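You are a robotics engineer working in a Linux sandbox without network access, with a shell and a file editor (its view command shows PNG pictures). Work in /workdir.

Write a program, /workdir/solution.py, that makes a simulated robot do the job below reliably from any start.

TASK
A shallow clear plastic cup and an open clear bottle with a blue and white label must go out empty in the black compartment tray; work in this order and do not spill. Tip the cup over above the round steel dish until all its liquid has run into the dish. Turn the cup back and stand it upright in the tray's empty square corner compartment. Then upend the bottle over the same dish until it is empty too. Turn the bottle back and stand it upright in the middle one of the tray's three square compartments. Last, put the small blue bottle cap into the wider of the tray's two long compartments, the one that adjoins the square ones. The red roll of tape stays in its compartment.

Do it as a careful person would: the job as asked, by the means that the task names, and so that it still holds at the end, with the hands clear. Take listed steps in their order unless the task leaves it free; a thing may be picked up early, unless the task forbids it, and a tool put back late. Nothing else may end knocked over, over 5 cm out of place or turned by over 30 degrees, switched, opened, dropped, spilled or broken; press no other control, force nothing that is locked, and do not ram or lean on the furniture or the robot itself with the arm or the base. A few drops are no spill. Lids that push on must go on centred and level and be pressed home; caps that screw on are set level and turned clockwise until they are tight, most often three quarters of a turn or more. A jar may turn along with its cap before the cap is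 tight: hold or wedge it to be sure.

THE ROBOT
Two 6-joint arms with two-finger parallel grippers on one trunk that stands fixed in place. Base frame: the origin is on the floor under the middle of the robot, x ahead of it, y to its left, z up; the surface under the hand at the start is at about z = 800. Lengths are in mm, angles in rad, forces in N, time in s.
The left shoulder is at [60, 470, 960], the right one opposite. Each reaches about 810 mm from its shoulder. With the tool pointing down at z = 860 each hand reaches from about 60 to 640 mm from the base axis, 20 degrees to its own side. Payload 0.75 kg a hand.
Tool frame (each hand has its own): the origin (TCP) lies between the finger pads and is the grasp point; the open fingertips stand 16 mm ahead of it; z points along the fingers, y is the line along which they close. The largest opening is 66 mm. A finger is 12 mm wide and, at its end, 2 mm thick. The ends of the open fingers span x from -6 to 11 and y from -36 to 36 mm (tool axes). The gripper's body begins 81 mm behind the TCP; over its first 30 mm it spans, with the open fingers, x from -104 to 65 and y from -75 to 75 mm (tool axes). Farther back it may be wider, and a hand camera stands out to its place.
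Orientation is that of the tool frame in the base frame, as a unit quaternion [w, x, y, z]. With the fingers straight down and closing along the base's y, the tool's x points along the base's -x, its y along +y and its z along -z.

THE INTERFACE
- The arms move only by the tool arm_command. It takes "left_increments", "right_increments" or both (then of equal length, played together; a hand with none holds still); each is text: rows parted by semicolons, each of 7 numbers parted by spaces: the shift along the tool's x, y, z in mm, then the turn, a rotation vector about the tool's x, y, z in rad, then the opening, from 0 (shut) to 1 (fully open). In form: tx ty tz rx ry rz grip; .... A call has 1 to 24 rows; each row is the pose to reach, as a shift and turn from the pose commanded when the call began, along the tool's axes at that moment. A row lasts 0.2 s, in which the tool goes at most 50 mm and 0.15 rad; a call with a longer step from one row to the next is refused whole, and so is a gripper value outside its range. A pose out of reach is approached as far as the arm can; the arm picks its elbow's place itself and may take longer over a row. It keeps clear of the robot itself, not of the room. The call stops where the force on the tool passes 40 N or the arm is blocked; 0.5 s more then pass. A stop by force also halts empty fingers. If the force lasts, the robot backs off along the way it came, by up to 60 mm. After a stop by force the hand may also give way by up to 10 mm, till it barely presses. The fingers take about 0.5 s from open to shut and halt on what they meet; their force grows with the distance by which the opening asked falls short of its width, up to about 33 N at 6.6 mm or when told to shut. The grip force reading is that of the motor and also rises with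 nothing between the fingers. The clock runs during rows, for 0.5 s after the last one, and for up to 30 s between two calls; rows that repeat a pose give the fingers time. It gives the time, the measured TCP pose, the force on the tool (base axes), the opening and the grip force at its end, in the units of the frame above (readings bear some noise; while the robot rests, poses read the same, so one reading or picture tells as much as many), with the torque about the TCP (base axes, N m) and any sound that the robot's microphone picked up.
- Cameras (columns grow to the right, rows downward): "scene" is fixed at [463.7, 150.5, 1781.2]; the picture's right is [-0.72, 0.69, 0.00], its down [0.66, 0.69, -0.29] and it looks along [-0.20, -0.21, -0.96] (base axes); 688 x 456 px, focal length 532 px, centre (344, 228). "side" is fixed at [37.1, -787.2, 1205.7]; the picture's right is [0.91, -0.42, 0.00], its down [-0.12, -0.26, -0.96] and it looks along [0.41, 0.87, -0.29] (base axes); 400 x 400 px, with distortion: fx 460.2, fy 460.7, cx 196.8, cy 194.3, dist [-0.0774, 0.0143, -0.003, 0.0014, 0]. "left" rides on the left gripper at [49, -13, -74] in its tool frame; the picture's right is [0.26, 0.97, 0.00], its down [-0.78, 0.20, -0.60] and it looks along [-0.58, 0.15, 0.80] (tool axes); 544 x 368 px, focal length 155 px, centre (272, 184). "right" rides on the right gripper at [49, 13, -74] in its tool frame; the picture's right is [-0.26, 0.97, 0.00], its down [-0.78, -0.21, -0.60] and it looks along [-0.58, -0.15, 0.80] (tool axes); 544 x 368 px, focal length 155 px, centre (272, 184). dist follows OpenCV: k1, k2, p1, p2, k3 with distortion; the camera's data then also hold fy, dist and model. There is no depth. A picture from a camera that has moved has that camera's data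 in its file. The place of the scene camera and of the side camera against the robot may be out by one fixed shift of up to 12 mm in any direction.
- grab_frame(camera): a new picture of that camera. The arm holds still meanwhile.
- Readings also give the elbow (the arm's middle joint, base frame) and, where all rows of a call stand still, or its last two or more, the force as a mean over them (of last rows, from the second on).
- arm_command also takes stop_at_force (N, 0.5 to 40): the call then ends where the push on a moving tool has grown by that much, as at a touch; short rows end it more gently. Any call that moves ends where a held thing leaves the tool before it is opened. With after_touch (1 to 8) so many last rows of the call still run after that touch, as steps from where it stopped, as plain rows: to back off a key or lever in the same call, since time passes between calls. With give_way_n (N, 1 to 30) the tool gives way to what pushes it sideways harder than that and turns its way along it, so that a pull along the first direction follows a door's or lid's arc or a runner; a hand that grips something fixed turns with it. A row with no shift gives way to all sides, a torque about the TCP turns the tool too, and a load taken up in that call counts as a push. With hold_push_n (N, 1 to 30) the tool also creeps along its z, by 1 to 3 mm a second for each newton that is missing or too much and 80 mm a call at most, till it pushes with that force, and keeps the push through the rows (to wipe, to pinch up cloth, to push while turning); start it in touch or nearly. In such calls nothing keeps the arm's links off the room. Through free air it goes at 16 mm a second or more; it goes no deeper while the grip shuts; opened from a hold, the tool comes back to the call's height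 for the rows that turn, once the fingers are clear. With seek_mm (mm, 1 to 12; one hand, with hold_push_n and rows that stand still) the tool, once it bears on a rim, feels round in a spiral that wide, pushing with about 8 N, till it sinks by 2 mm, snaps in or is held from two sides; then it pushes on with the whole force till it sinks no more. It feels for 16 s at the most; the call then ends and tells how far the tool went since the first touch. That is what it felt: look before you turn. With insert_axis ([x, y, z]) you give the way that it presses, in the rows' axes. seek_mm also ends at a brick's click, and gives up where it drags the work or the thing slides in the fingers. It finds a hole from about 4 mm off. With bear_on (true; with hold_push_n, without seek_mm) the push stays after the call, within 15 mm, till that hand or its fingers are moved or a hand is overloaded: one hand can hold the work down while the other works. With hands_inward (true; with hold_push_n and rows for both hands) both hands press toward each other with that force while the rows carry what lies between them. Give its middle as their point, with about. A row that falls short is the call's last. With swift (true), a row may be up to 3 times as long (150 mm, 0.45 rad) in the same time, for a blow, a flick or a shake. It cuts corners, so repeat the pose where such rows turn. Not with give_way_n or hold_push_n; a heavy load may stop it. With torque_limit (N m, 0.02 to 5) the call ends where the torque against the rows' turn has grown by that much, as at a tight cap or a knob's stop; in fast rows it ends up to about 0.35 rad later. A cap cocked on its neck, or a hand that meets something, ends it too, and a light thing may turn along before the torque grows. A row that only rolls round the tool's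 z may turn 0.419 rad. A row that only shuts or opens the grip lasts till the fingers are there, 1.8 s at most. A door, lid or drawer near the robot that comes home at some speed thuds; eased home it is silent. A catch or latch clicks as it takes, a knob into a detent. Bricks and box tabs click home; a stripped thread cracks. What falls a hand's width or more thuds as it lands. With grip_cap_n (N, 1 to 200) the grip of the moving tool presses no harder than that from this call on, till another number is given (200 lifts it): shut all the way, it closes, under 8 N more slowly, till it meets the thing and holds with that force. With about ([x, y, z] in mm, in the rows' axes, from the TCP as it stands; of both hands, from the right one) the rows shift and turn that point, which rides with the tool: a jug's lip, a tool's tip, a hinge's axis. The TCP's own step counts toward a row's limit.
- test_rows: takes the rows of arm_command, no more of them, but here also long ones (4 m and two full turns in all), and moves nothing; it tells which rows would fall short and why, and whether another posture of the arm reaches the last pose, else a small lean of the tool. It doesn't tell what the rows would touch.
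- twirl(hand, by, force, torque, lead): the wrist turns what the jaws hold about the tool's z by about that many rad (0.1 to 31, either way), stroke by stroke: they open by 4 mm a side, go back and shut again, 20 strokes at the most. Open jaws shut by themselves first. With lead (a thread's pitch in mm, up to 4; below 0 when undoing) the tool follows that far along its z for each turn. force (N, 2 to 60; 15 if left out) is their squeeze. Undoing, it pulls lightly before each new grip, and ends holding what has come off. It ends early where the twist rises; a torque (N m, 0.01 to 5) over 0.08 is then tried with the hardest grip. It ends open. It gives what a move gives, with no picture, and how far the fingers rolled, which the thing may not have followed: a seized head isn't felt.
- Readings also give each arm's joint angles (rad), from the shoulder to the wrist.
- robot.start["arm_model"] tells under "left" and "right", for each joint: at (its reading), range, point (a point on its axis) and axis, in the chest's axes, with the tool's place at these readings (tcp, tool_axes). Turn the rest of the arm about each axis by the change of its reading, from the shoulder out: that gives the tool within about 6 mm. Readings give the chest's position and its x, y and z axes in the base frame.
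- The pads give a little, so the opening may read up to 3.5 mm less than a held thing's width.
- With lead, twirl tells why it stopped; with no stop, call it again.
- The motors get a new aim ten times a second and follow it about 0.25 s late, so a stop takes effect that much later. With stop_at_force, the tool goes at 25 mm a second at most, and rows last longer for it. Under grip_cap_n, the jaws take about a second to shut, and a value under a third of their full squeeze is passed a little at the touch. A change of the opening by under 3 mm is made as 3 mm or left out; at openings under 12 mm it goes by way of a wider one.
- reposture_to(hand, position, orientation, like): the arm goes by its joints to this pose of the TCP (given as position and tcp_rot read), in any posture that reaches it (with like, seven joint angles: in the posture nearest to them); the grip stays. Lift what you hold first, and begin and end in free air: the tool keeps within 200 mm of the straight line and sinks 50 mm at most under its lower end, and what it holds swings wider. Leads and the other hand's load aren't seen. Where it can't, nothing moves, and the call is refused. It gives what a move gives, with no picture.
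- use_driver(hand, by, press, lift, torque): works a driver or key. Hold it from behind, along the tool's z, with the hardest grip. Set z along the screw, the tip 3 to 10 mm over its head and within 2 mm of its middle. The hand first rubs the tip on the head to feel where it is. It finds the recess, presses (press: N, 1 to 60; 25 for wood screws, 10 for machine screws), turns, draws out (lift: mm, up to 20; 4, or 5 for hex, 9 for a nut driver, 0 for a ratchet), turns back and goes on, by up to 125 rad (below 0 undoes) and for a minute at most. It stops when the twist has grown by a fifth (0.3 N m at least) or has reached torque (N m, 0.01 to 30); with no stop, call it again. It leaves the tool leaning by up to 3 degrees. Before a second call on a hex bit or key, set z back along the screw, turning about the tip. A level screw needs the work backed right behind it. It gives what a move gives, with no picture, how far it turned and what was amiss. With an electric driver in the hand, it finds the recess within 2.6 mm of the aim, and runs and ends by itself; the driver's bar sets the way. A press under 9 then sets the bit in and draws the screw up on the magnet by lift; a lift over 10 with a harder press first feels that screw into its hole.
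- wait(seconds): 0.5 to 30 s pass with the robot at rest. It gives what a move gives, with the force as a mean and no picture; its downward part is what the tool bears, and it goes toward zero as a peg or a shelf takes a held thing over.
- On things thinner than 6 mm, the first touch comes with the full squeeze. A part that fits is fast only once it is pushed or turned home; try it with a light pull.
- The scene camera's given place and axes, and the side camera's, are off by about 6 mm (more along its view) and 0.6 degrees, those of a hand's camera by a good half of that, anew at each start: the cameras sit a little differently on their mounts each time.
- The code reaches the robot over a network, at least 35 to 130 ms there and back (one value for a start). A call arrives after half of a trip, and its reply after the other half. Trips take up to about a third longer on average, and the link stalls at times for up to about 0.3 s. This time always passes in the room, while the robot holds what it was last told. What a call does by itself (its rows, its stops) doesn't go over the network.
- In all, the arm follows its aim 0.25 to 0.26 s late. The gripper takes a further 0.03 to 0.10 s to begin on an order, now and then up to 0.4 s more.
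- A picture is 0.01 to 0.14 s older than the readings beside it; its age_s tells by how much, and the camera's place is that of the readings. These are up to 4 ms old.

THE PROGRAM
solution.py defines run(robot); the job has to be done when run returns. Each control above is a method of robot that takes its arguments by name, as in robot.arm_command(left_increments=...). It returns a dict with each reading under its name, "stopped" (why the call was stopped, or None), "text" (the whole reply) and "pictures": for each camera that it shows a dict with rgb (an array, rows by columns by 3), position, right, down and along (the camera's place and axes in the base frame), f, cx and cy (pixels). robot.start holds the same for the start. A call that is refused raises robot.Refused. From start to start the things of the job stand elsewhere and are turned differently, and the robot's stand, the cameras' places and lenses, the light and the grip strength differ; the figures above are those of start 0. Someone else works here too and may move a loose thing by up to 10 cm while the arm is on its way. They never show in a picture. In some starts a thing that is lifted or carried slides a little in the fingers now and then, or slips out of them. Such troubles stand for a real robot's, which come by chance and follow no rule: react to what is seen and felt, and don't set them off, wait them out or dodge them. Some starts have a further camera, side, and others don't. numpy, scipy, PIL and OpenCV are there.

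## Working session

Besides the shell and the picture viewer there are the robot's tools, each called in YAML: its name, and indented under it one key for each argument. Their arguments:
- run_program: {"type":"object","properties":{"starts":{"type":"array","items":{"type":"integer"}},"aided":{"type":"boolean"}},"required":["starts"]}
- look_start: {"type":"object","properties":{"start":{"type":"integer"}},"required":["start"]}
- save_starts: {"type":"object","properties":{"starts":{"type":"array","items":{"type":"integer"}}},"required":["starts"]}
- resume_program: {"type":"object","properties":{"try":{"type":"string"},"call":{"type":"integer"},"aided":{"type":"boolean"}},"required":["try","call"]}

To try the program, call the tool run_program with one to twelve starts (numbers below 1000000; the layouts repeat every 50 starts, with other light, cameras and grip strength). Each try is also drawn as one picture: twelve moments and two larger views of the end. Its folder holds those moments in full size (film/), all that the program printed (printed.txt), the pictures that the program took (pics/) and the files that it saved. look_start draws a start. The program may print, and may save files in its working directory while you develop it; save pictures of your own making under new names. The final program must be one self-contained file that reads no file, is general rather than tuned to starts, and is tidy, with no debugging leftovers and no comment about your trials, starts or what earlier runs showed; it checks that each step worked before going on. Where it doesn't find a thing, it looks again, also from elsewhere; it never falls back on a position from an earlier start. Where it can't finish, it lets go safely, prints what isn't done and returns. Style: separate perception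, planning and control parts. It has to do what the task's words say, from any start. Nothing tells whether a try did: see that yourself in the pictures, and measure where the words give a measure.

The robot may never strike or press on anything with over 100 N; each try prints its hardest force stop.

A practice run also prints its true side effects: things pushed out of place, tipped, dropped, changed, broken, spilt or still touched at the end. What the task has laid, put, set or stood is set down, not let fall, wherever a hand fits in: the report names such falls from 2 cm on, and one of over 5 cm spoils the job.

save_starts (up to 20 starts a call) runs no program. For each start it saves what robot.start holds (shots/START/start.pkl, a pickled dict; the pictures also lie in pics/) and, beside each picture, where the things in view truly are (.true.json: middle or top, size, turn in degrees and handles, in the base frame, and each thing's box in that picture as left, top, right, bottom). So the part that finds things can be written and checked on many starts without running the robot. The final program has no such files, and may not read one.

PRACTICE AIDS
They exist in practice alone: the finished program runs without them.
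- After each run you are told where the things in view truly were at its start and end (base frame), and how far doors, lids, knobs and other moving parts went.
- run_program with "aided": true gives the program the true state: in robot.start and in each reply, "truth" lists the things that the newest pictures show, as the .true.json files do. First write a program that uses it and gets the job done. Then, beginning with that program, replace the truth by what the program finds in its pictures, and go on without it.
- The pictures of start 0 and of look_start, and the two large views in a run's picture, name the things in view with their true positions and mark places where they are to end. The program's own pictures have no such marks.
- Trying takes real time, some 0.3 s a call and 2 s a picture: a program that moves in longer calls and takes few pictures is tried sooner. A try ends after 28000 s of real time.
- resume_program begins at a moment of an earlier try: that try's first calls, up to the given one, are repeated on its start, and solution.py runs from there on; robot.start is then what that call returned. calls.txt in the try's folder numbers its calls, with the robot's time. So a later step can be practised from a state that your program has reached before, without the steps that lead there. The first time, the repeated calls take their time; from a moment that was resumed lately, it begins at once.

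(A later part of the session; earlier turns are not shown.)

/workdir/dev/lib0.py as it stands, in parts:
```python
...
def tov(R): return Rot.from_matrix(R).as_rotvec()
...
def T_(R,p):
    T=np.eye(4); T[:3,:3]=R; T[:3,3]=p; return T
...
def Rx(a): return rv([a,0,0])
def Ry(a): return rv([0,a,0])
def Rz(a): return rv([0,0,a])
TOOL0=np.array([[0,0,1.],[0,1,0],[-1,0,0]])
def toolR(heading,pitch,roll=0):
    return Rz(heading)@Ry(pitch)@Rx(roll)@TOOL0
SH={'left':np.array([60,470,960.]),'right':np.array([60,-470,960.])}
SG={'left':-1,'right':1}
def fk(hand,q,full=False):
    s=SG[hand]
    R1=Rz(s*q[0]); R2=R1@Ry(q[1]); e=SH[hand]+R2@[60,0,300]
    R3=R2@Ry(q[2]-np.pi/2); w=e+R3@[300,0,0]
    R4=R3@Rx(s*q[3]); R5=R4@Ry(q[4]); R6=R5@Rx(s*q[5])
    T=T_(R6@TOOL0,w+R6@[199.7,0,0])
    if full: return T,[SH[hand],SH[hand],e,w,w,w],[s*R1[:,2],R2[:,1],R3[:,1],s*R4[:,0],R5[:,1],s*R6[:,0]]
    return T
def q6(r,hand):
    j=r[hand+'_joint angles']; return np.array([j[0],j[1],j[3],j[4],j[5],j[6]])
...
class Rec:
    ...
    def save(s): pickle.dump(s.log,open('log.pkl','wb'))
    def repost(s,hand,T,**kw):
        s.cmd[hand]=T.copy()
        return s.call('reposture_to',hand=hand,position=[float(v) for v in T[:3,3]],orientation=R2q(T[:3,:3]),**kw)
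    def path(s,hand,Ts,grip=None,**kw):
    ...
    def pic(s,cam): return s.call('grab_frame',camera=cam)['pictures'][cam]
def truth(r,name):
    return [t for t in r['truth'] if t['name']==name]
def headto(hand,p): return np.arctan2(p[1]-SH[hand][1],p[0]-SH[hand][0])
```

View /workdir/dev/m1.png

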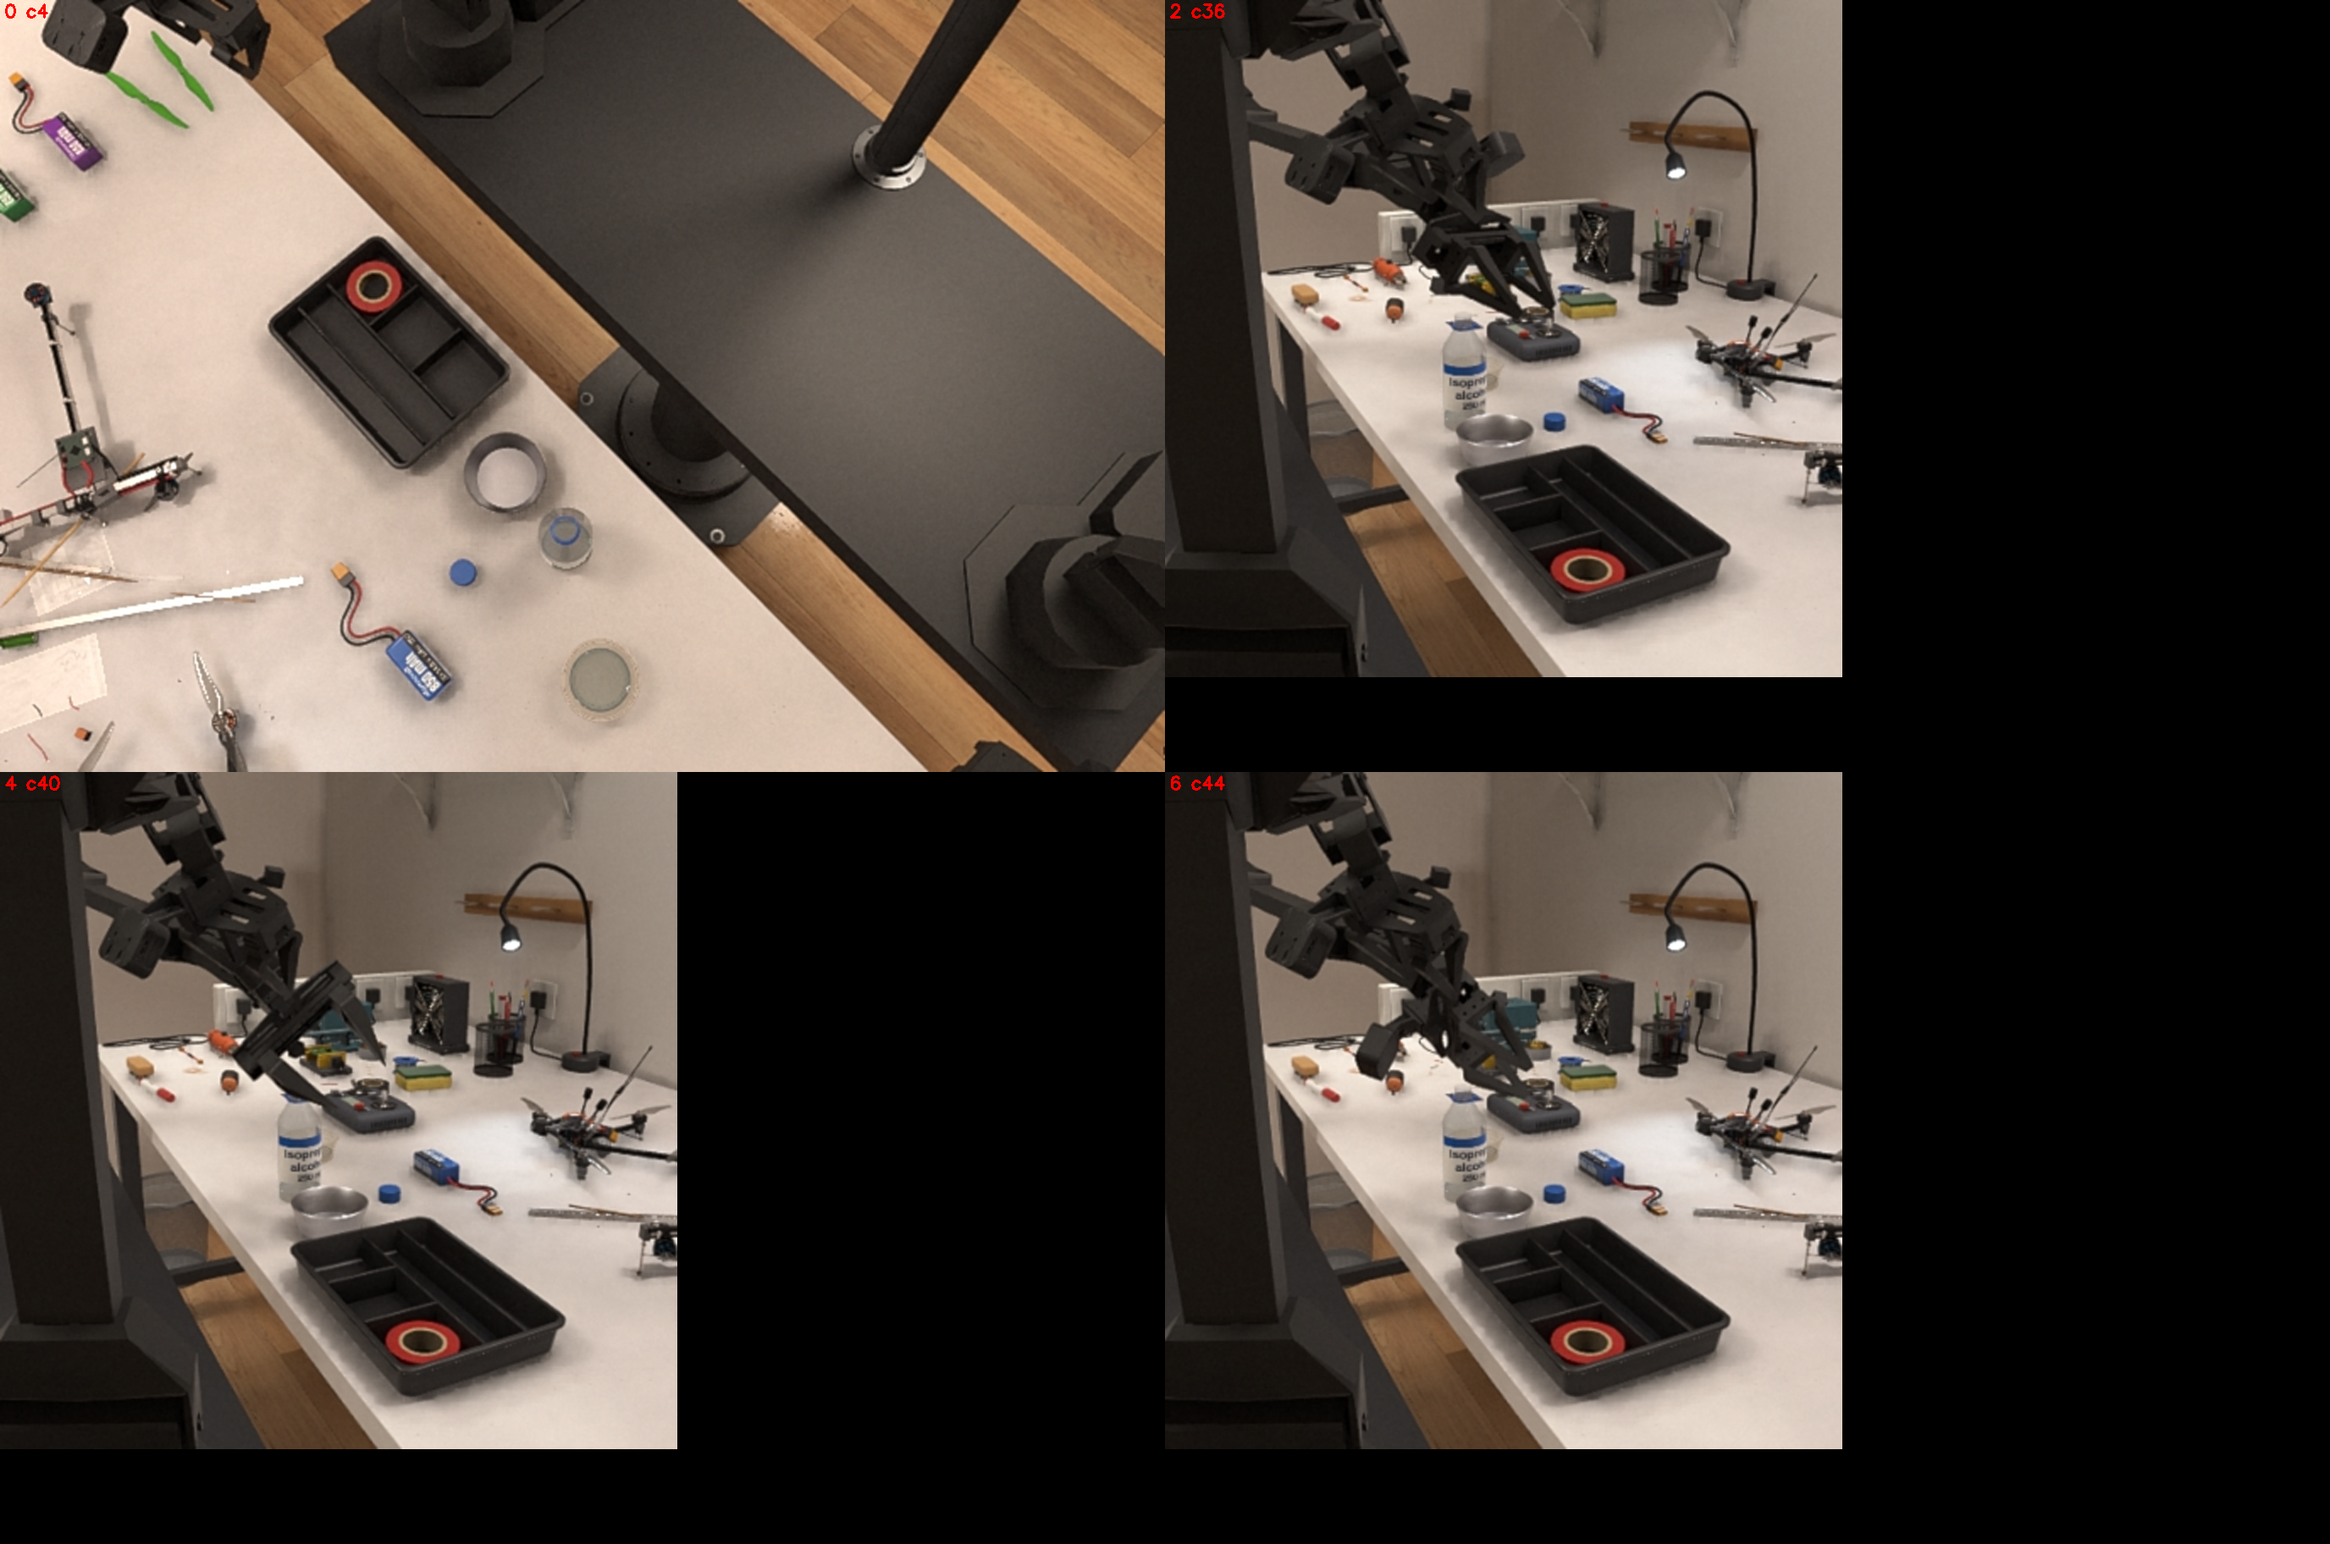

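View /workdir/runs/003_start0/film.png

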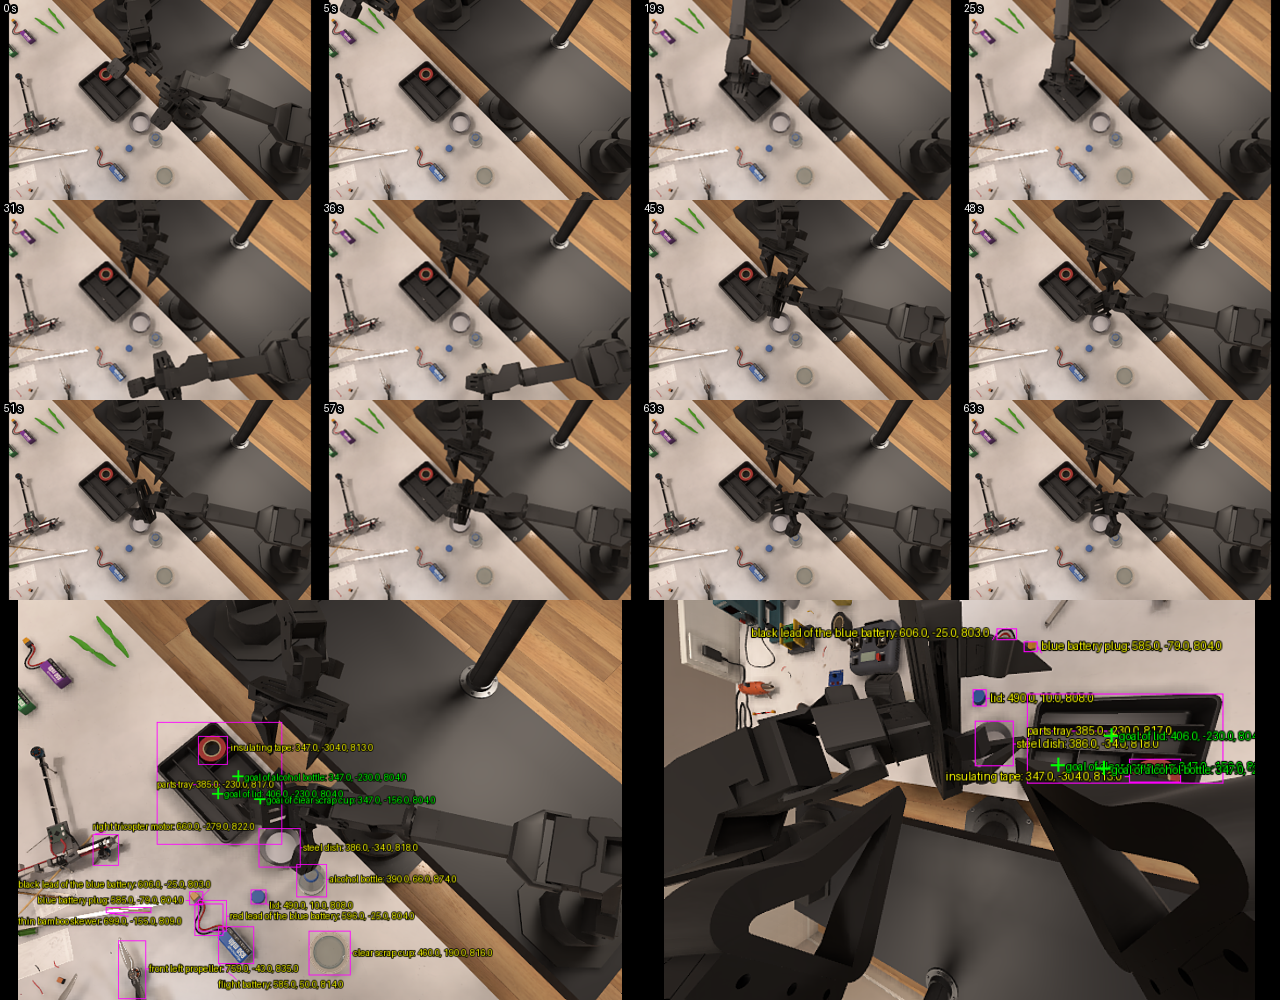

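```bash
cd /workdir; python3 - <<'E'
import pickle
L=pickle.load(open('runs/003_start0/log.pkl','rb'))
for i in (7,23):
    print(str(L[i]['truth'])[:1500]); print()
E
grep -n "allow\|short\|limit" runs/003_start0/printed.txt | cut -c1-250 | head; python3 - <<'E'
import pickle
L=pickle.load(open('/workdir/runs/003_start0/log.pkl','rb'))
for i in (16,18,20,21):
    print(i,L[i]['call'],L[i]['stopped'],[l for l in L[i]['text'].split('\n') if not l.startswith(('left_','right_','chest'))])
E
```

```text
[{'name': 'clear scrap cup', 'centre': [460.0, 190.0, 816.0], 'size': [79.0, 77.0, 33.0], 'yaw': 163.0, 'tilt': 0, 'foot_top_z': [800.0, 833.0]}, {'name': 'steel dish', 'centre': [386.0, -34.0, 818.0], 'size': [90.0, 88.0, 36.0], 'yaw': -81.0, 'tilt': 0, 'foot_top_z': [800.0, 836.0]}, {'name': 'tray', 'top': [347.0, -156.0, 804.0], 'size': [64.0, 66.0], 'yaw': -90.0}, {'name': 'alcohol bottle', 'centre': [390.0, 66.0, 874.0], 'size': [56.0, 56.0, 148.0], 'yaw': 11.0, 'tilt': 0, 'foot_top_z': [800.0, 948.0]}, {'name': 'tray', 'top': [347.0, -230.0, 804.0], 'size': [64.0, 66.0], 'yaw': -90.0}, {'name': 'lid', 'centre': [490.0, 10.0, 808.0], 'size': [28.0, 28.0, 16.0], 'yaw': -90.0, 'tilt': 0, 'foot_top_z': [800.0, 816.0]}, {'name': 'tray', 'top': [406.0, -230.0, 804.0], 'size': [212.0, 32.0], 'yaw': -90.0}, {'name': 'parts tray', 'centre': [385.0, -230.0, 817.0], 'size': [240.0, 170.0, 35.0], 'yaw': -90.0, 'tilt': 0, 'foot_top_z': [800.0, 835.0]}, {'name': 'insulating tape', 'centre': [347.0, -304.0, 813.0], 'size': [62.0, 62.0, 19.0], 'yaw': -90.0, 'tilt': 0, 'foot_top_z': [804.0, 823.0]}, {'name': 'marker pen', 'centre': [330.0, 610.0, 809.0], 'size': [135.0, 20.0, 18.0], 'yaw': -80.0, 'tilt': 0, 'foot_top_z': [800.0, 818.0]}, {'name': 'blue battery plug', 'centre': [585.0,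 -79.0, 804.0], 'size': [16.0, 8.0, 25.0], 'yaw': 0.0, 'tilt': 90, 'foot_top_z': [800.0, 808.0]}, {'name': 'stubby screwdriver', 'centre': [460.0, 570.0, 816.0], 'size': [95.0, 36.0, 33.0], 'yaw': -110.0, '

[{'name': 'clear scrap cup', 'centre': [460.0, 190.0, 816.0], 'size': [79.0, 77.0, 33.0], 'yaw': 163.0, 'tilt': 0, 'foot_top_z': [800.0, 833.0]}, {'name': 'steel dish', 'centre': [386.0, -34.0, 818.0], 'size': [90.0, 88.0, 36.0], 'yaw': -81.0, 'tilt': 0, 'foot_top_z': [800.0, 836.0]}, {'name': 'tray', 'top': [347.0, -156.0, 804.0], 'size': [64.0, 66.0], 'yaw': -90.0}, {'name': 'alcohol bottle', 'centre': [390.0, 66.0, 874.0], 'size': [56.0, 56.0, 148.0], 'yaw': 11.0, 'tilt': 0, 'foot_top_z': [800.0, 948.0]}, {'name': 'tray', 'top': [347.0, -230.0, 804.0], 'size': [64.0, 66.0], 'yaw': -90.0}, {'name': 'lid', 'centre': [490.0, 10.0, 808.0], 'size': [28.0, 28.0, 16.0], 'yaw': -90.0, 'tilt': 0, 'foot_top_z': [800.0, 816.0]}, {'name': 'tray', 'top': [406.0, -230.0, 804.0], 'size': [212.0, 32.0], 'yaw': -90.0}, {'name': 'pitch stick', 'centre': [623.0, 267.0, 851.0], 'handles': [[623.0, 267.0, 856.0]], 'moves': 'turns', 'axis': [0.0, 1.0, 0.0], 'pivot': [623.0, 267.0, 830.0], 'now': 0.0, 'shut_open': [-26.0, 26.0]}, {'name': 'beeper switch', 'centre': [579.0, 360.0, 840.0], 'handles': [[579.0, 360.0, 842.0]], 'moves': 'slides', 'axis': [0.0, -1.0, 0.0], 'now': 0.0, 'shut_open': [0.0, 10.0]}, {'name': 'flight battery', 'centre': [585.0, 50.0, 814.0], 'size': [70.0, 33.0, 28.0], 'yaw': -90.0, 'tilt': 0, 'foot_top_z': [800.0, 828.0]}, {'name': 'radio transmitter', 'centre': [619.0, 310.0, 818.0], 'size': [150.0, 117.0, 36.0], 'yaw': -90.0, 'tilt': 0, 'foot_top_z': [800.0, 836.0]}, {'n

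3:dict_keys(['stopped', 'text', 't', 'left_position', 'left_tcp_rot', 'left_wrist_force', 'left_mean force', 'left_ft_torque', 'left_finger_gap', 'left_gripper_force', 'left_joint angles', 'left_elbow', 'right_position', 'right_tcp_rot', 'right_wrist
23:left joints allow a turn about the tool's z of: [4.014, -1.92]
64:STOPPED stopped in row 12 (left hand): the force on the tool passed its limit at 40 N (the readings are from after the stop) (hand on the other arm); the commanded pose is now the measured one
16 arm_command None ['t: 23.1', 'right hand out of reach, approached as far as the arm can: row 17 (row 17: joint 6 at its end (1 is at the shoulder); short by 2.0 mm and 0.122 rad)', "right joints allow a turn about the tool's z of: [6.109, 0.0]"]
18 arm_command None ['t: 23.9', 'right hand out of reach, approached as far as the arm can: row 1 (row 1: joint 6 at its end (1 is at the shoulder); short by 3.0 mm and 0.052 rad)', "right joints allow a turn about the tool's z of: [6.109, 0.0]"]
20 grab_frame None ['taken']
21 arm_command None ['t: 27.6', "right joints allow a turn about the tool's z of: [5.061, -0.873]"]
```

```bash
cd /workdir; cat >> dev/lib0.py <<'E'
LO=np.array([-3.05,-1.81,0.35,-3.05,-1.83,-3.05]); HI=np.array([3.05,1.22,3.1,3.05,2.19,3.05])
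def wrap(a): return (a+np.pi)%(2*np.pi)-np.pi
def ik(hand,T,ref=None):
    s=SG[hand]; w=T[:3,3]-199.7*T[:3,2]-SH[hand]
    hd=np.arctan2(w[1],w[0]); r=np.hypot(w[0],w[1]); d=np.hypot(r,w[2]); a=np.hypot(60,300)
    c=(d*d-a*a-300**2)/(2*a*300)
    if abs(c)>1: return None
    bend=np.arccos(c); up=np.arctan2(r,w[2])-np.arctan2(300*np.sin(bend),a+300*np.cos(bend))
    q2=up-np.arctan2(60,300); q3=bend+np.arctan2(60,300)
    M=(Rz(hd)@Ry(q2+q3-np.pi/2)).T@T[:3,:3]@TOOL0.T
    out=[]
    for sg in (1,-1):
        b=sg*np.arccos(np.clip(M[0,0],-1,1))
        a4=np.arctan2(sg*M[1,0],-sg*M[2,0]) if abs(np.sin(b))>1e-6 else 0
        N=(Rx(a4)@Ry(b)).T@M; a6=np.arctan2(N[2,1],N[1,1])
        q=np.array([s*hd,q2,q3,s*a4,b,s*a6])
        if (q>=LO).all() and (q<=HI).all(): out.append(q)
    if not out: return None
    if ref is None: return min(out,key=lambda q:abs(q[3]))
    return min(out,key=lambda q:np.abs(q-ref).sum())
def jmove(R,hand,qb,grip=None,step=35,astep=0.11,hold=1,**kw):
    qa=R.q[hand]
    n=1
    while True:
        Ts=[fk(hand,qa+(qb-qa)*k/n) for k in range(n+1)]
        if all(np.linalg.norm(A[:3,3]-B[:3,3])<step and np.linalg.norm(tov(A[:3,:3].T@B[:3,:3]))<astep for A,B in zip(Ts,Ts[1:])) and np.abs(qb-qa).max()/n<0.15: break
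        n+=1
    R.q[hand]=qb.copy()
    r=R.path(hand,Ts[1:]+[Ts[-1]]*hold,grip,**kw); R.log[-1]['qcmd']=(hand,qa.copy(),qb.copy())
    ex=[l for l in r['text'].split('\n') if not l.startswith(('left_','right_','chest','t:')) and 'joints allow' not in l]
    if ex: print(ex)
    return r
def goto(R,hand,T,**kw):
    q=ik(hand,T,R.q[hand])
    if q is None: print('NO IK',T[:3,3]); return None
    return jmove(R,hand,q,**kw)
def park(R,hand):
    q=np.array([0.0,-0.3,1.7,0,1.5,0]); T=fk(hand,q)
    if not hasattr(R,'q'): R.q={}
    if hand not in R.q:
        R.repost(hand,T,like=[*map(float,q[:2]),0.0,*map(float,q[2:])]); R.q[hand]=q
    else: jmove(R,hand,q)
E
cat > dev/e2.py <<'E'
def run(robot):
    R=Rec(robot)
    try:
        tr=np.array(truth(robot.start,'parts tray')[0]['centre']); rng=np.random.default_rng(int(tr[0]+tr[1])+int(robot.start['left_position'][0]*10))
        park(R,'right'); park(R,'left'); R.pic('scene'); R.pic('side')
        for hand,n in (('left',22),('right',8)):
            k=0
            while k<n:
                p=tr+[rng.uniform(-100,80),rng.uniform(-40,280) if hand=='left' else rng.uniform(-150,120),0]; p[2]=rng.uniform(1020,1090) if hand=='left' else rng.uniform(900,1050)
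                pit=rng.uniform(0.6,1.7); roll=rng.uniform(-1,1)*(2.9 if rng.random()<0.5 else 0.8); yaw=rng.normal()*0.35
                T=T_(toolR(headto(hand,p)+yaw,pit,roll),p); q=ik(hand,T,R.q[hand])
                if q is None or abs(q[3])>1.4 or q[4]<0.25: continue
                c=(T@[49,0,-74,1])[:3]; al=T[:3,:3]@[-0.58,0,0.8]; d=tr-c; d/=np.linalg.norm(d)
                if d@al<0.8 or (d@T[:3,0])<-0.55: continue
                if min(fk(hand,R.q[hand]+(q-R.q[hand])*u)[2,3] for u in np.linspace(0,1,9))<(1005 if hand=='left' else 890): continue
                jmove(R,hand,q); R.pic(hand); k+=1
            park(R,hand)
    finally:
        R.save()
E
cat dev/lib0.py dev/e2.py > solution.py
```

```text
(no output)
```

run_program:
  starts: [0,4,6]
  aided: true

```text
start 0: the program ran to its end; ended at 106 s after 70 calls; force stops 1, the hardest at 40 N; side effects: alcohol tipped; something was spilt; picture: runs/004_start0/film.png
truly, at the start (base frame, mm): clear scrap cup middle [460.0, 190.0, 816.0], turned 163.0 degrees; steel dish middle [386.0, -34.0, 818.0], turned -81.0 degrees; tray top [347.0, -156.0, 804.0], turned -90.0 degrees; alcohol bottle middle [390.0, 66.0, 874.0], turned 11.0 degrees; tray top [347.0, -230.0, 804.0], turned -90.0 degrees; lid middle [490.0, 10.0, 808.0], turned -90.0 degrees; tray top [406.0, -230.0, 804.0], turned -90.0 degrees; parts tray middle [385.0, -230.0, 817.0], turned -90.0 degrees; insulating tape middle [347.0, -304.0, 813.0], turned -90.0 degrees; flight battery middle [585.0, 50.0, 814.0], turned -90.0 degrees; blue battery plug middle [585.0, -79.0, 804.0], turned 0.0 degrees; red lead of the blue battery middle [596.0, -25.0, 804.0]; black lead of the blue battery middle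 [606.0, -25.0, 803.0]
truly, at the end (base frame, mm): clear scrap cup middle [460.0, 192.0, 816.0], turned 164.0 degrees; steel dish middle [386.0, -34.0, 818.0], turned -81.0 degrees; tray top [347.0, -156.0, 804.0], turned -90.0 degrees; alcohol bottle middle [512.0, 56.0, 827.0], turned 127.0 degrees; tray top [347.0, -230.0, 804.0], turned -90.0 degrees; lid middle [502.0, -6.0, 808.0], turned -91.0 degrees; tray top [406.0, -230.0, 804.0], turned -90.0 degrees; circuit board middle [565.0, 480.0, 804.0], turned -90.0 degrees; stubby screwdriver middle [460.0, 570.0, 816.0], turned -110.0 degrees; throttle stick middle [614.0, 353.0, 849.0], turned to -26.0 degrees (shut -26.0, open 26.0); radio transmitter middle [619.0, 310.0, 818.0], turned -90.0 degrees; marker pen middle [330.0, 610.0, 809.0], turned -80.0 degrees; pitch stick middle [623.0, 267.0, 851.0], turned to 0.0 degrees (shut -26.0, open 26.0); insulating tape middle [700.0, 450.0, 809.0], turned -90.0 degrees; board holder thumbscrew middle [690.0, 574.0, 828.0], turned to 300.0 degrees (shut 0.0, open 300.0); moving jaw of the board holder middle [690.0, 608.0, 829.0], slid to -0.3 (shut -2.0, open 3.0)
truly, parts that move: tail tricopter motor turns from 0 (shut) to 360 (open) degrees: -0 at the start, -0 to -0 on the way, -0 at the end; throttle stick turns from -26 (shut) to 26 (open) degrees: -26 at the start, -26 to -26 on the way, -26 at the end; pitch stick turns from -26 (shut) to 26 (open) degrees: 0 at the start, 0 to 0 on the way, 0 at the end; board holder thumbscrew turns from 0 (shut) to 300 (open) degrees: 300 at the start, 300 to 300 on the way, 300 at the end; moving jaw of the board holder slides from -2 (shut) to 3 (open) mm: -0.3 at the start, -0.3 to -0.3 on the way, -0.3 at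 the end; right tricopter motor turns from 0 (shut) to 360 (open) degrees: -0 at the start, -0 to -0 on the way, -0 at the end
STOPPED stopped in row 7 (left hand): the force on the tool passed its limit at 40 N (the readings are from after the stop); the commanded pose is now the measured one
['stops so far: 1, the hardest at 40 N', 'stopped in row 7 (left hand): the force on the tool passed its limit at 40 N (the readings are from after the stop); the commanded pose is now the measured one']
['left hand out of reach, approached as far as the arm can: row 5 (row 5: the arm is stretched; short by 7.0 mm and 0.105 rad)', 'stops so far: 1, the hardest at 40 N']
['stops so far: 1, the hardest at 40 N']
['left hand out of reach, approached as far as the arm can: row 10 (row 10: joint 6 at its end (1 is at the shoulder); short by 12.0 mm and 0.105 rad)', 'stops so far: 1, the hardest at 40 N']
['left hand out of reach, approached as far as the arm can: row 4 (row 4: the arm is stretched; short by 5.0 mm and 0.052 rad)', 'stops so far: 1, the hardest at 40 N']
['left hand out of reach, approached as far as the arm can: row 2 (row 2: the arm is stretched; short by 7.0 mm and 0.122 rad)', 'stops so far: 1, the hardest at 40 N']
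['stops so far: 1, the hardest at 40 N']
['stops so far: 1, the hardest at 40 N']
['stops so far: 1, the hardest at 40 N']
['stops so far: 1, the hardest at 40 N']
['stops so far: 1, the hardest at 40 N']
['stops so far: 1, the hardest at 40 N']
['stops so far: 1, the hardest at 40 N']
['stops so far: 1, the hardest at 40 N']
['stops so far: 1, the hardest at 40 N']
['stops so far: 1, the hardest at 40 N']
['stops so far: 1, the hardest at 40 N']
['stops so far: 1, the hardest at 40 N']
['stops so far: 1, the hardest at 40 N']
['stops so far: 1, the hardest at 40 N']
['stops so far: 1, the hardest at 40 N']

start 4: the program ran to its end; ended at 131 s after 72 calls; force stops 0; side effects: none; picture: runs/004_start4/film.png
truly, at the start (base frame, mm): clear scrap cup middle [361.0, 222.0, 816.0], turned 85.0 degrees; steel dish middle [289.0, 87.0, 818.0], turned 75.0 degrees; tray top [297.0, -56.0, 804.0], turned -90.0 degrees; alcohol bottle middle [476.0, 173.0, 874.0], turned -176.0 degrees; tray top [297.0, -130.0, 804.0], turned -90.0 degrees; lid middle [440.0, 110.0, 808.0], turned -90.0 degrees; tray top [356.0, -130.0, 804.0], turned -90.0 degrees; parts tray middle [335.0, -130.0, 817.0], turned -90.0 degrees; insulating tape middle [297.0, -204.0, 813.0], turned -90.0 degrees; arming switch middle [529.0, 370.0, 840.0], slid to 0.0 (shut 0.0, open 10.0); flight battery middle [535.0, 150.0, 814.0], turned -90.0 degrees; pitch stick middle [573.0, 367.0, 851.0], turned to 0.0 degrees (shut -26.0, open 26.0); red lead of the blue battery middle [546.0, 75.0, 804.0]; radio transmitter middle [569.0, 410.0, 818.0], turned -90.0 degrees; throttle stick middle [564.0, 453.0, 849.0], turned to -26.0 degrees (shut -26.0, open 26.0); blue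 battery plug middle [535.0, 22.0, 804.0], turned 0.0 degrees
truly, at the end (base frame, mm): clear scrap cup middle [361.0, 222.0, 816.0], turned 85.0 degrees; steel dish middle [289.0, 87.0, 818.0], turned 75.0 degrees; tray top [297.0, -56.0, 804.0], turned -90.0 degrees; alcohol bottle middle [476.0, 173.0, 874.0], turned -176.0 degrees; tray top [297.0, -130.0, 804.0], turned -90.0 degrees; lid middle [440.0, 110.0, 808.0], turned -90.0 degrees; tray top [356.0, -130.0, 804.0], turned -90.0 degrees; tail tricopter motor middle [577.0, -433.0, 866.0], turned to -0.0 degrees (shut 0.0, open 360.0); throttle stick middle [564.0, 453.0, 849.0], turned to -26.0 degrees (shut -26.0, open 26.0); arming switch middle [529.0, 370.0, 840.0], slid to 0.0 (shut 0.0, open 10.0); flight battery middle [440.0, -610.0, 814.0], turned -90.0 degrees; clockwise spare propeller middle [340.0, -610.0, 803.0], turned -78.0 degrees; pitch stick middle [573.0, 367.0, 851.0], turned to 0.0 degrees (shut -26.0, open 26.0); anticlockwise spare propeller middle [280.0, -610.0, 803.0], turned -96.0 degrees; radio transmitter middle [569.0, 410.0, 818.0], turned -90.0 degrees; circuit board middle [515.0, 580.0, 804.0], turned -90.0 degrees
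truly, parts that move: arming switch slides from 0 (shut) to 10 (open) mm: 0 at the start, 0 to 0 on the way, 0 at the end; pitch stick turns from -26 (shut) to 26 (open) degrees: 0 at the start, 0 to 0 on the way, 0 at the end; throttle stick turns from -26 (shut) to 26 (open) degrees: -26 at the start, -26 to -26 on the way, -26 at the end; tail tricopter motor turns from 0 (shut) to 360 (open) degrees: -0 at the start, -0 to -0 on the way, -0 at the end; right tricopter motor turns from 0 (shut) to 360 (open) degrees: -0 at the start, -0 to -0 on the way, -0 at the end

start 6: the program ran to its end; ended at 149 s after 74 calls; force stops 0; side effects: none; picture: runs/004_start6/film.png
truly, at the start (base frame, mm): clear scrap cup middle [389.0, 390.0, 816.0], turned 131.0 degrees; steel dish middle [355.0, 50.0, 818.0], turned -90.0 degrees; tray top [297.0, -56.0, 804.0], turned -90.0 degrees; alcohol bottle middle [366.0, 149.0, 874.0], turned 28.0 degrees; tray top [297.0, -130.0, 804.0], turned -90.0 degrees; lid middle [440.0, 110.0, 808.0], turned -90.0 degrees; tray top [356.0, -130.0, 804.0], turned -90.0 degrees; parts tray middle [335.0, -130.0, 817.0], turned -90.0 degrees; insulating tape middle [297.0, -204.0, 813.0], turned -90.0 degrees; arming switch middle [529.0, 370.0, 840.0], slid to 0.0 (shut 0.0, open 10.0); flight battery middle [535.0, 150.0, 814.0], turned -90.0 degrees; blue battery plug middle [535.0, 22.0, 804.0], turned 0.0 degrees; red lead of the blue battery middle [546.0, 75.0, 804.0]; black lead of the blue battery middle [556.0, 75.0, 803.0]; beeper switch middle [529.0, 460.0, 840.0], slid to 0.0 (shut 0.0, open 10.0); radio transmitter middle [569.0, 410.0, 818.0], turned -90.0 degrees
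truly, at the end (base frame, mm): clear scrap cup middle [389.0, 390.0, 816.0], turned 131.0 degrees; steel dish middle [355.0, 50.0, 818.0], turned -90.0 degrees; tray top [297.0, -56.0, 804.0], turned -90.0 degrees; alcohol bottle middle [366.0, 149.0, 874.0], turned 28.0 degrees; tray top [297.0, -130.0, 804.0], turned -90.0 degrees; lid middle [440.0, 110.0, 808.0], turned -90.0 degrees; tray top [356.0, -130.0, 804.0], turned -90.0 degrees; beeper switch middle [529.0, 460.0, 840.0], slid to 0.0 (shut 0.0, open 10.0); tail tricopter motor middle [577.0, -433.0, 866.0], turned to -0.0 degrees (shut 0.0, open 360.0); arming switch middle [529.0, 370.0, 840.0], slid to 0.0 (shut 0.0, open 10.0); flight battery middle [440.0, -610.0, 814.0], turned -90.0 degrees; clockwise spare propeller middle [340.0, -610.0, 803.0], turned -78.0 degrees; pitch stick middle [573.0, 367.0, 851.0], turned to 0.0 degrees (shut -26.0, open 26.0); anticlockwise spare propeller middle [280.0, -610.0, 803.0], turned -96.0 degrees; radio transmitter middle [569.0, 410.0, 818.0], turned -90.0 degrees; circuit board middle [515.0, 580.0, 804.0], turned -90.0 degrees
truly, parts that move: arming switch slides from 0 (shut) to 10 (open) mm: 0 at the start, 0 to 0 on the way, 0 at the end; beeper switch slides from 0 (shut) to 10 (open) mm: 0 at the start, 0 to 0 on the way, 0 at the end; tail tricopter motor turns from 0 (shut) to 360 (open) degrees: -0 at the start, -0 to -0 on the way, -0 at the end; pitch stick turns from -26 (shut) to 26 (open) degrees: 0 at the start, 0 to 0 on the way, 0 at the end; right tricopter motor turns from 0 (shut) to 360 (open) degrees: -0 at the start, -0 to -0 on the way, -0 at the end
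```

```bash
cd /workdir; python3 - <<'E'
import sys; sys.path.insert(0,'dev')
from lib0 import *
np.set_printoptions(precision=3,suppress=True,linewidth=200)
L=pickle.load(open('runs/004_start0/log.pkl','rb'))
for i,d in enumerate(L[:20]):
    if 'qcmd' in d:
        h,qa,qb=d['qcmd']; print(i,qb,q6(d,h),d[h+'_position'],d[h+'_wrist_force'],d['stopped'] and 'STOP')
print()
for run in ('004_start4','004_start6'):
  L=pickle.load(open(f'runs/{run}/log.pkl','rb'))
  for i,d in enumerate(L[:50]):
    if 'qcmd' in d and run[-1]=='4':
        h,qa,qb=d['qcmd']; print(i,h[0],qb.round(2),np.sign(qb-qa).astype(int),((q6(d,h)-qb)*1000).round().astype(int),np.linalg.norm(d[h+'_wrist_force']).round())
E
```

```text
5 [ 1.182  0.18   1.568 -0.391  0.64   0.45 ] [ 1.178  0.182  1.588 -0.382  0.642  0.443] [308.7, -13.7, 1044.8] [-6.0, 16.4, -2.5] None
7 [ 0.796  0.548  0.823  0.629  1.575 -0.321] [ 0.799  0.553  0.836  0.618  1.576 -0.318] [348.2, 8.2, 1077.7] [-20.4, 19.8, -12.2] None
9 [ 1.039  0.251  1.34  -0.213  1.077 -0.413] [ 1.037  0.3    1.332 -0.209  1.089 -0.417] [359.8, 35.1, 1032.9] [11.4, -20.9, 5.3] None
11 [ 1.059  0.222  1.485 -0.092  0.677  0.016] [ 1.056  0.265  1.484 -0.091  0.688  0.007] [346.6, -12.7, 1028.8] [9.9, -17.3, 1.8] None
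13 [ 1.094  0.696  0.579 -0.009  1.379  0.749] [ 1.091  0.695  0.609 -0.007  1.368  0.742] [346.7, -77.1, 1052.9] [-15.5, 29.2, -12.9] None
15 [ 0.969  0.461  1.024 -0.075  1.366 -0.233] [ 0.97   0.51   1.026 -0.07   1.367 -0.23 ] [379.3, 27.4, 1009.7] [15.7, -24.5, 7.0] None
17 [ 0.955  0.292  1.199 -0.037  1.097 -0.174] [ 0.956  0.337  1.199 -0.035  1.101 -0.183] [383.2, 23.1, 1058.7] [14.2, -21.3, 7.2] None
19 [ 1.002  0.421  1.257  0.331  0.768 -0.126] [ 0.998  0.426  1.258  0.325  0.771 -0.129] [349.2, -61.5, 1027.5] [2.2, -2.9, 7.2] None

5 l [ 1.08 -0.    1.75 -0.18  0.92  0.41] [ 1  1  1 -1 -1  1] [-5  5 -2  3  5 -2] 7.0
8 l [ 0.59 -0.1   2.1   1.09  0.71  2.42] [-1 -1  1  1 -1  1] [ 4 33  0 -6 -1 -6] 16.0
11 l [ 0.89  0.44  1.   -0.    1.74  0.19] [ 1  1 -1 -1  1 -1] [-7  5 16  3 -5  4] 24.0
13 l [ 0.87  0.5   0.8  -0.02  1.93  0.3 ] [-1  1 -1 -1  1  1] [ 3 12  1  2  1 -9] 29.0
15 l [ 1.07  0.07  1.73 -0.19  0.7  -0.05] [ 1 -1  1 -1 -1 -1] [-10  32   2  16   8 -17] 17.0
17 l [ 1.01  0.61  0.79  0.13  1.31 -1.69] [-1  1 -1  1  1 -1] [ 1  2 16 -3 -5 -1] 30.0
19 l [0.87 0.31 1.07 0.07 1.54 0.07] [-1 -1  1 -1  1  1] [  8  49 -12  -4   2  -1] 25.0
21 l [ 1.21 -0.11  1.91 -0.31  0.84  1.31] [ 1 -1  1 -1 -1  1] [ -7  37 -10  11  15 -12] 16.0
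23 l [ 0.89  0.16  1.4  -0.05  1.15 -0.34] [-1  1 -1  1  1 -1] [ 8  0 16 -7 -6  7] 18.0
25 l [ 0.84  0.02  1.54  0.13  1.35 -0.26] [-1 -1  1  1  1  1] [  4  36   3  -1 -10  -3] 17.0
27 l [ 1.18  0.18  1.49  0.05  0.96 -0.17] [ 1  1 -1 -1 -1  1] [-3  7  4  2 14 -3] 16.0
29 l [1.2  0.68 0.65 0.05 1.4  0.26] [ 1  1 -1  1  1  1] [-3  7  6 -2  5 -1] 33.0
31 l [ 1.    0.04  1.6   0.25  0.83 -1.14] [-1 -1  1  1 -1 -1] [ 0 38 -1 -4  9  4] 19.0
33 l [ 0.95  0.05  1.59 -0.04  0.78 -2.31] [-1  1 -1 -1 -1 -1] [ 3 19  7 -2  8  6] 8.0
35 l [ 1.07  0.39  1.25  0.22  0.98 -0.67] [ 1  1 -1  1  1  1] [-3  7 11 -6  1 -2] 17.0
37 l [ 0.96  0.33  1.15  0.06  1.26 -2.68] [-1 -1 -1 -1  1 -1] [ 2 48  1  4  6  5] 9.0
40 l [1.12 0.17 1.5  0.05 0.82 0.71] [ 1 -1  1 -1 -1  1] [-3 43 -5  1  9 -5] 21.0
42 l [0.99 0.52 1.04 0.56 0.94 1.09] [-1  1 -1  1  1  1] [ 2 14  0 -3  4 -6] 25.0
45 l [ 1.33  0.13  1.52 -0.44  0.77 -1.01] [ 1 -1  1 -1 -1 -1] [-2 45 -2 -2  3  1] 15.0
47 l [1.14 0.83 0.38 0.09 1.68 0.11] [-1  1 -1  1  1  1] [  5  55 -81  -5  44   1] 4.0
49 l [ 1.3   0.12  1.61 -0.33  0.74  1.9 ] [ 1 -1  1 -1 -1  1] [-4 40  2  5  2 -4] 20.0
```

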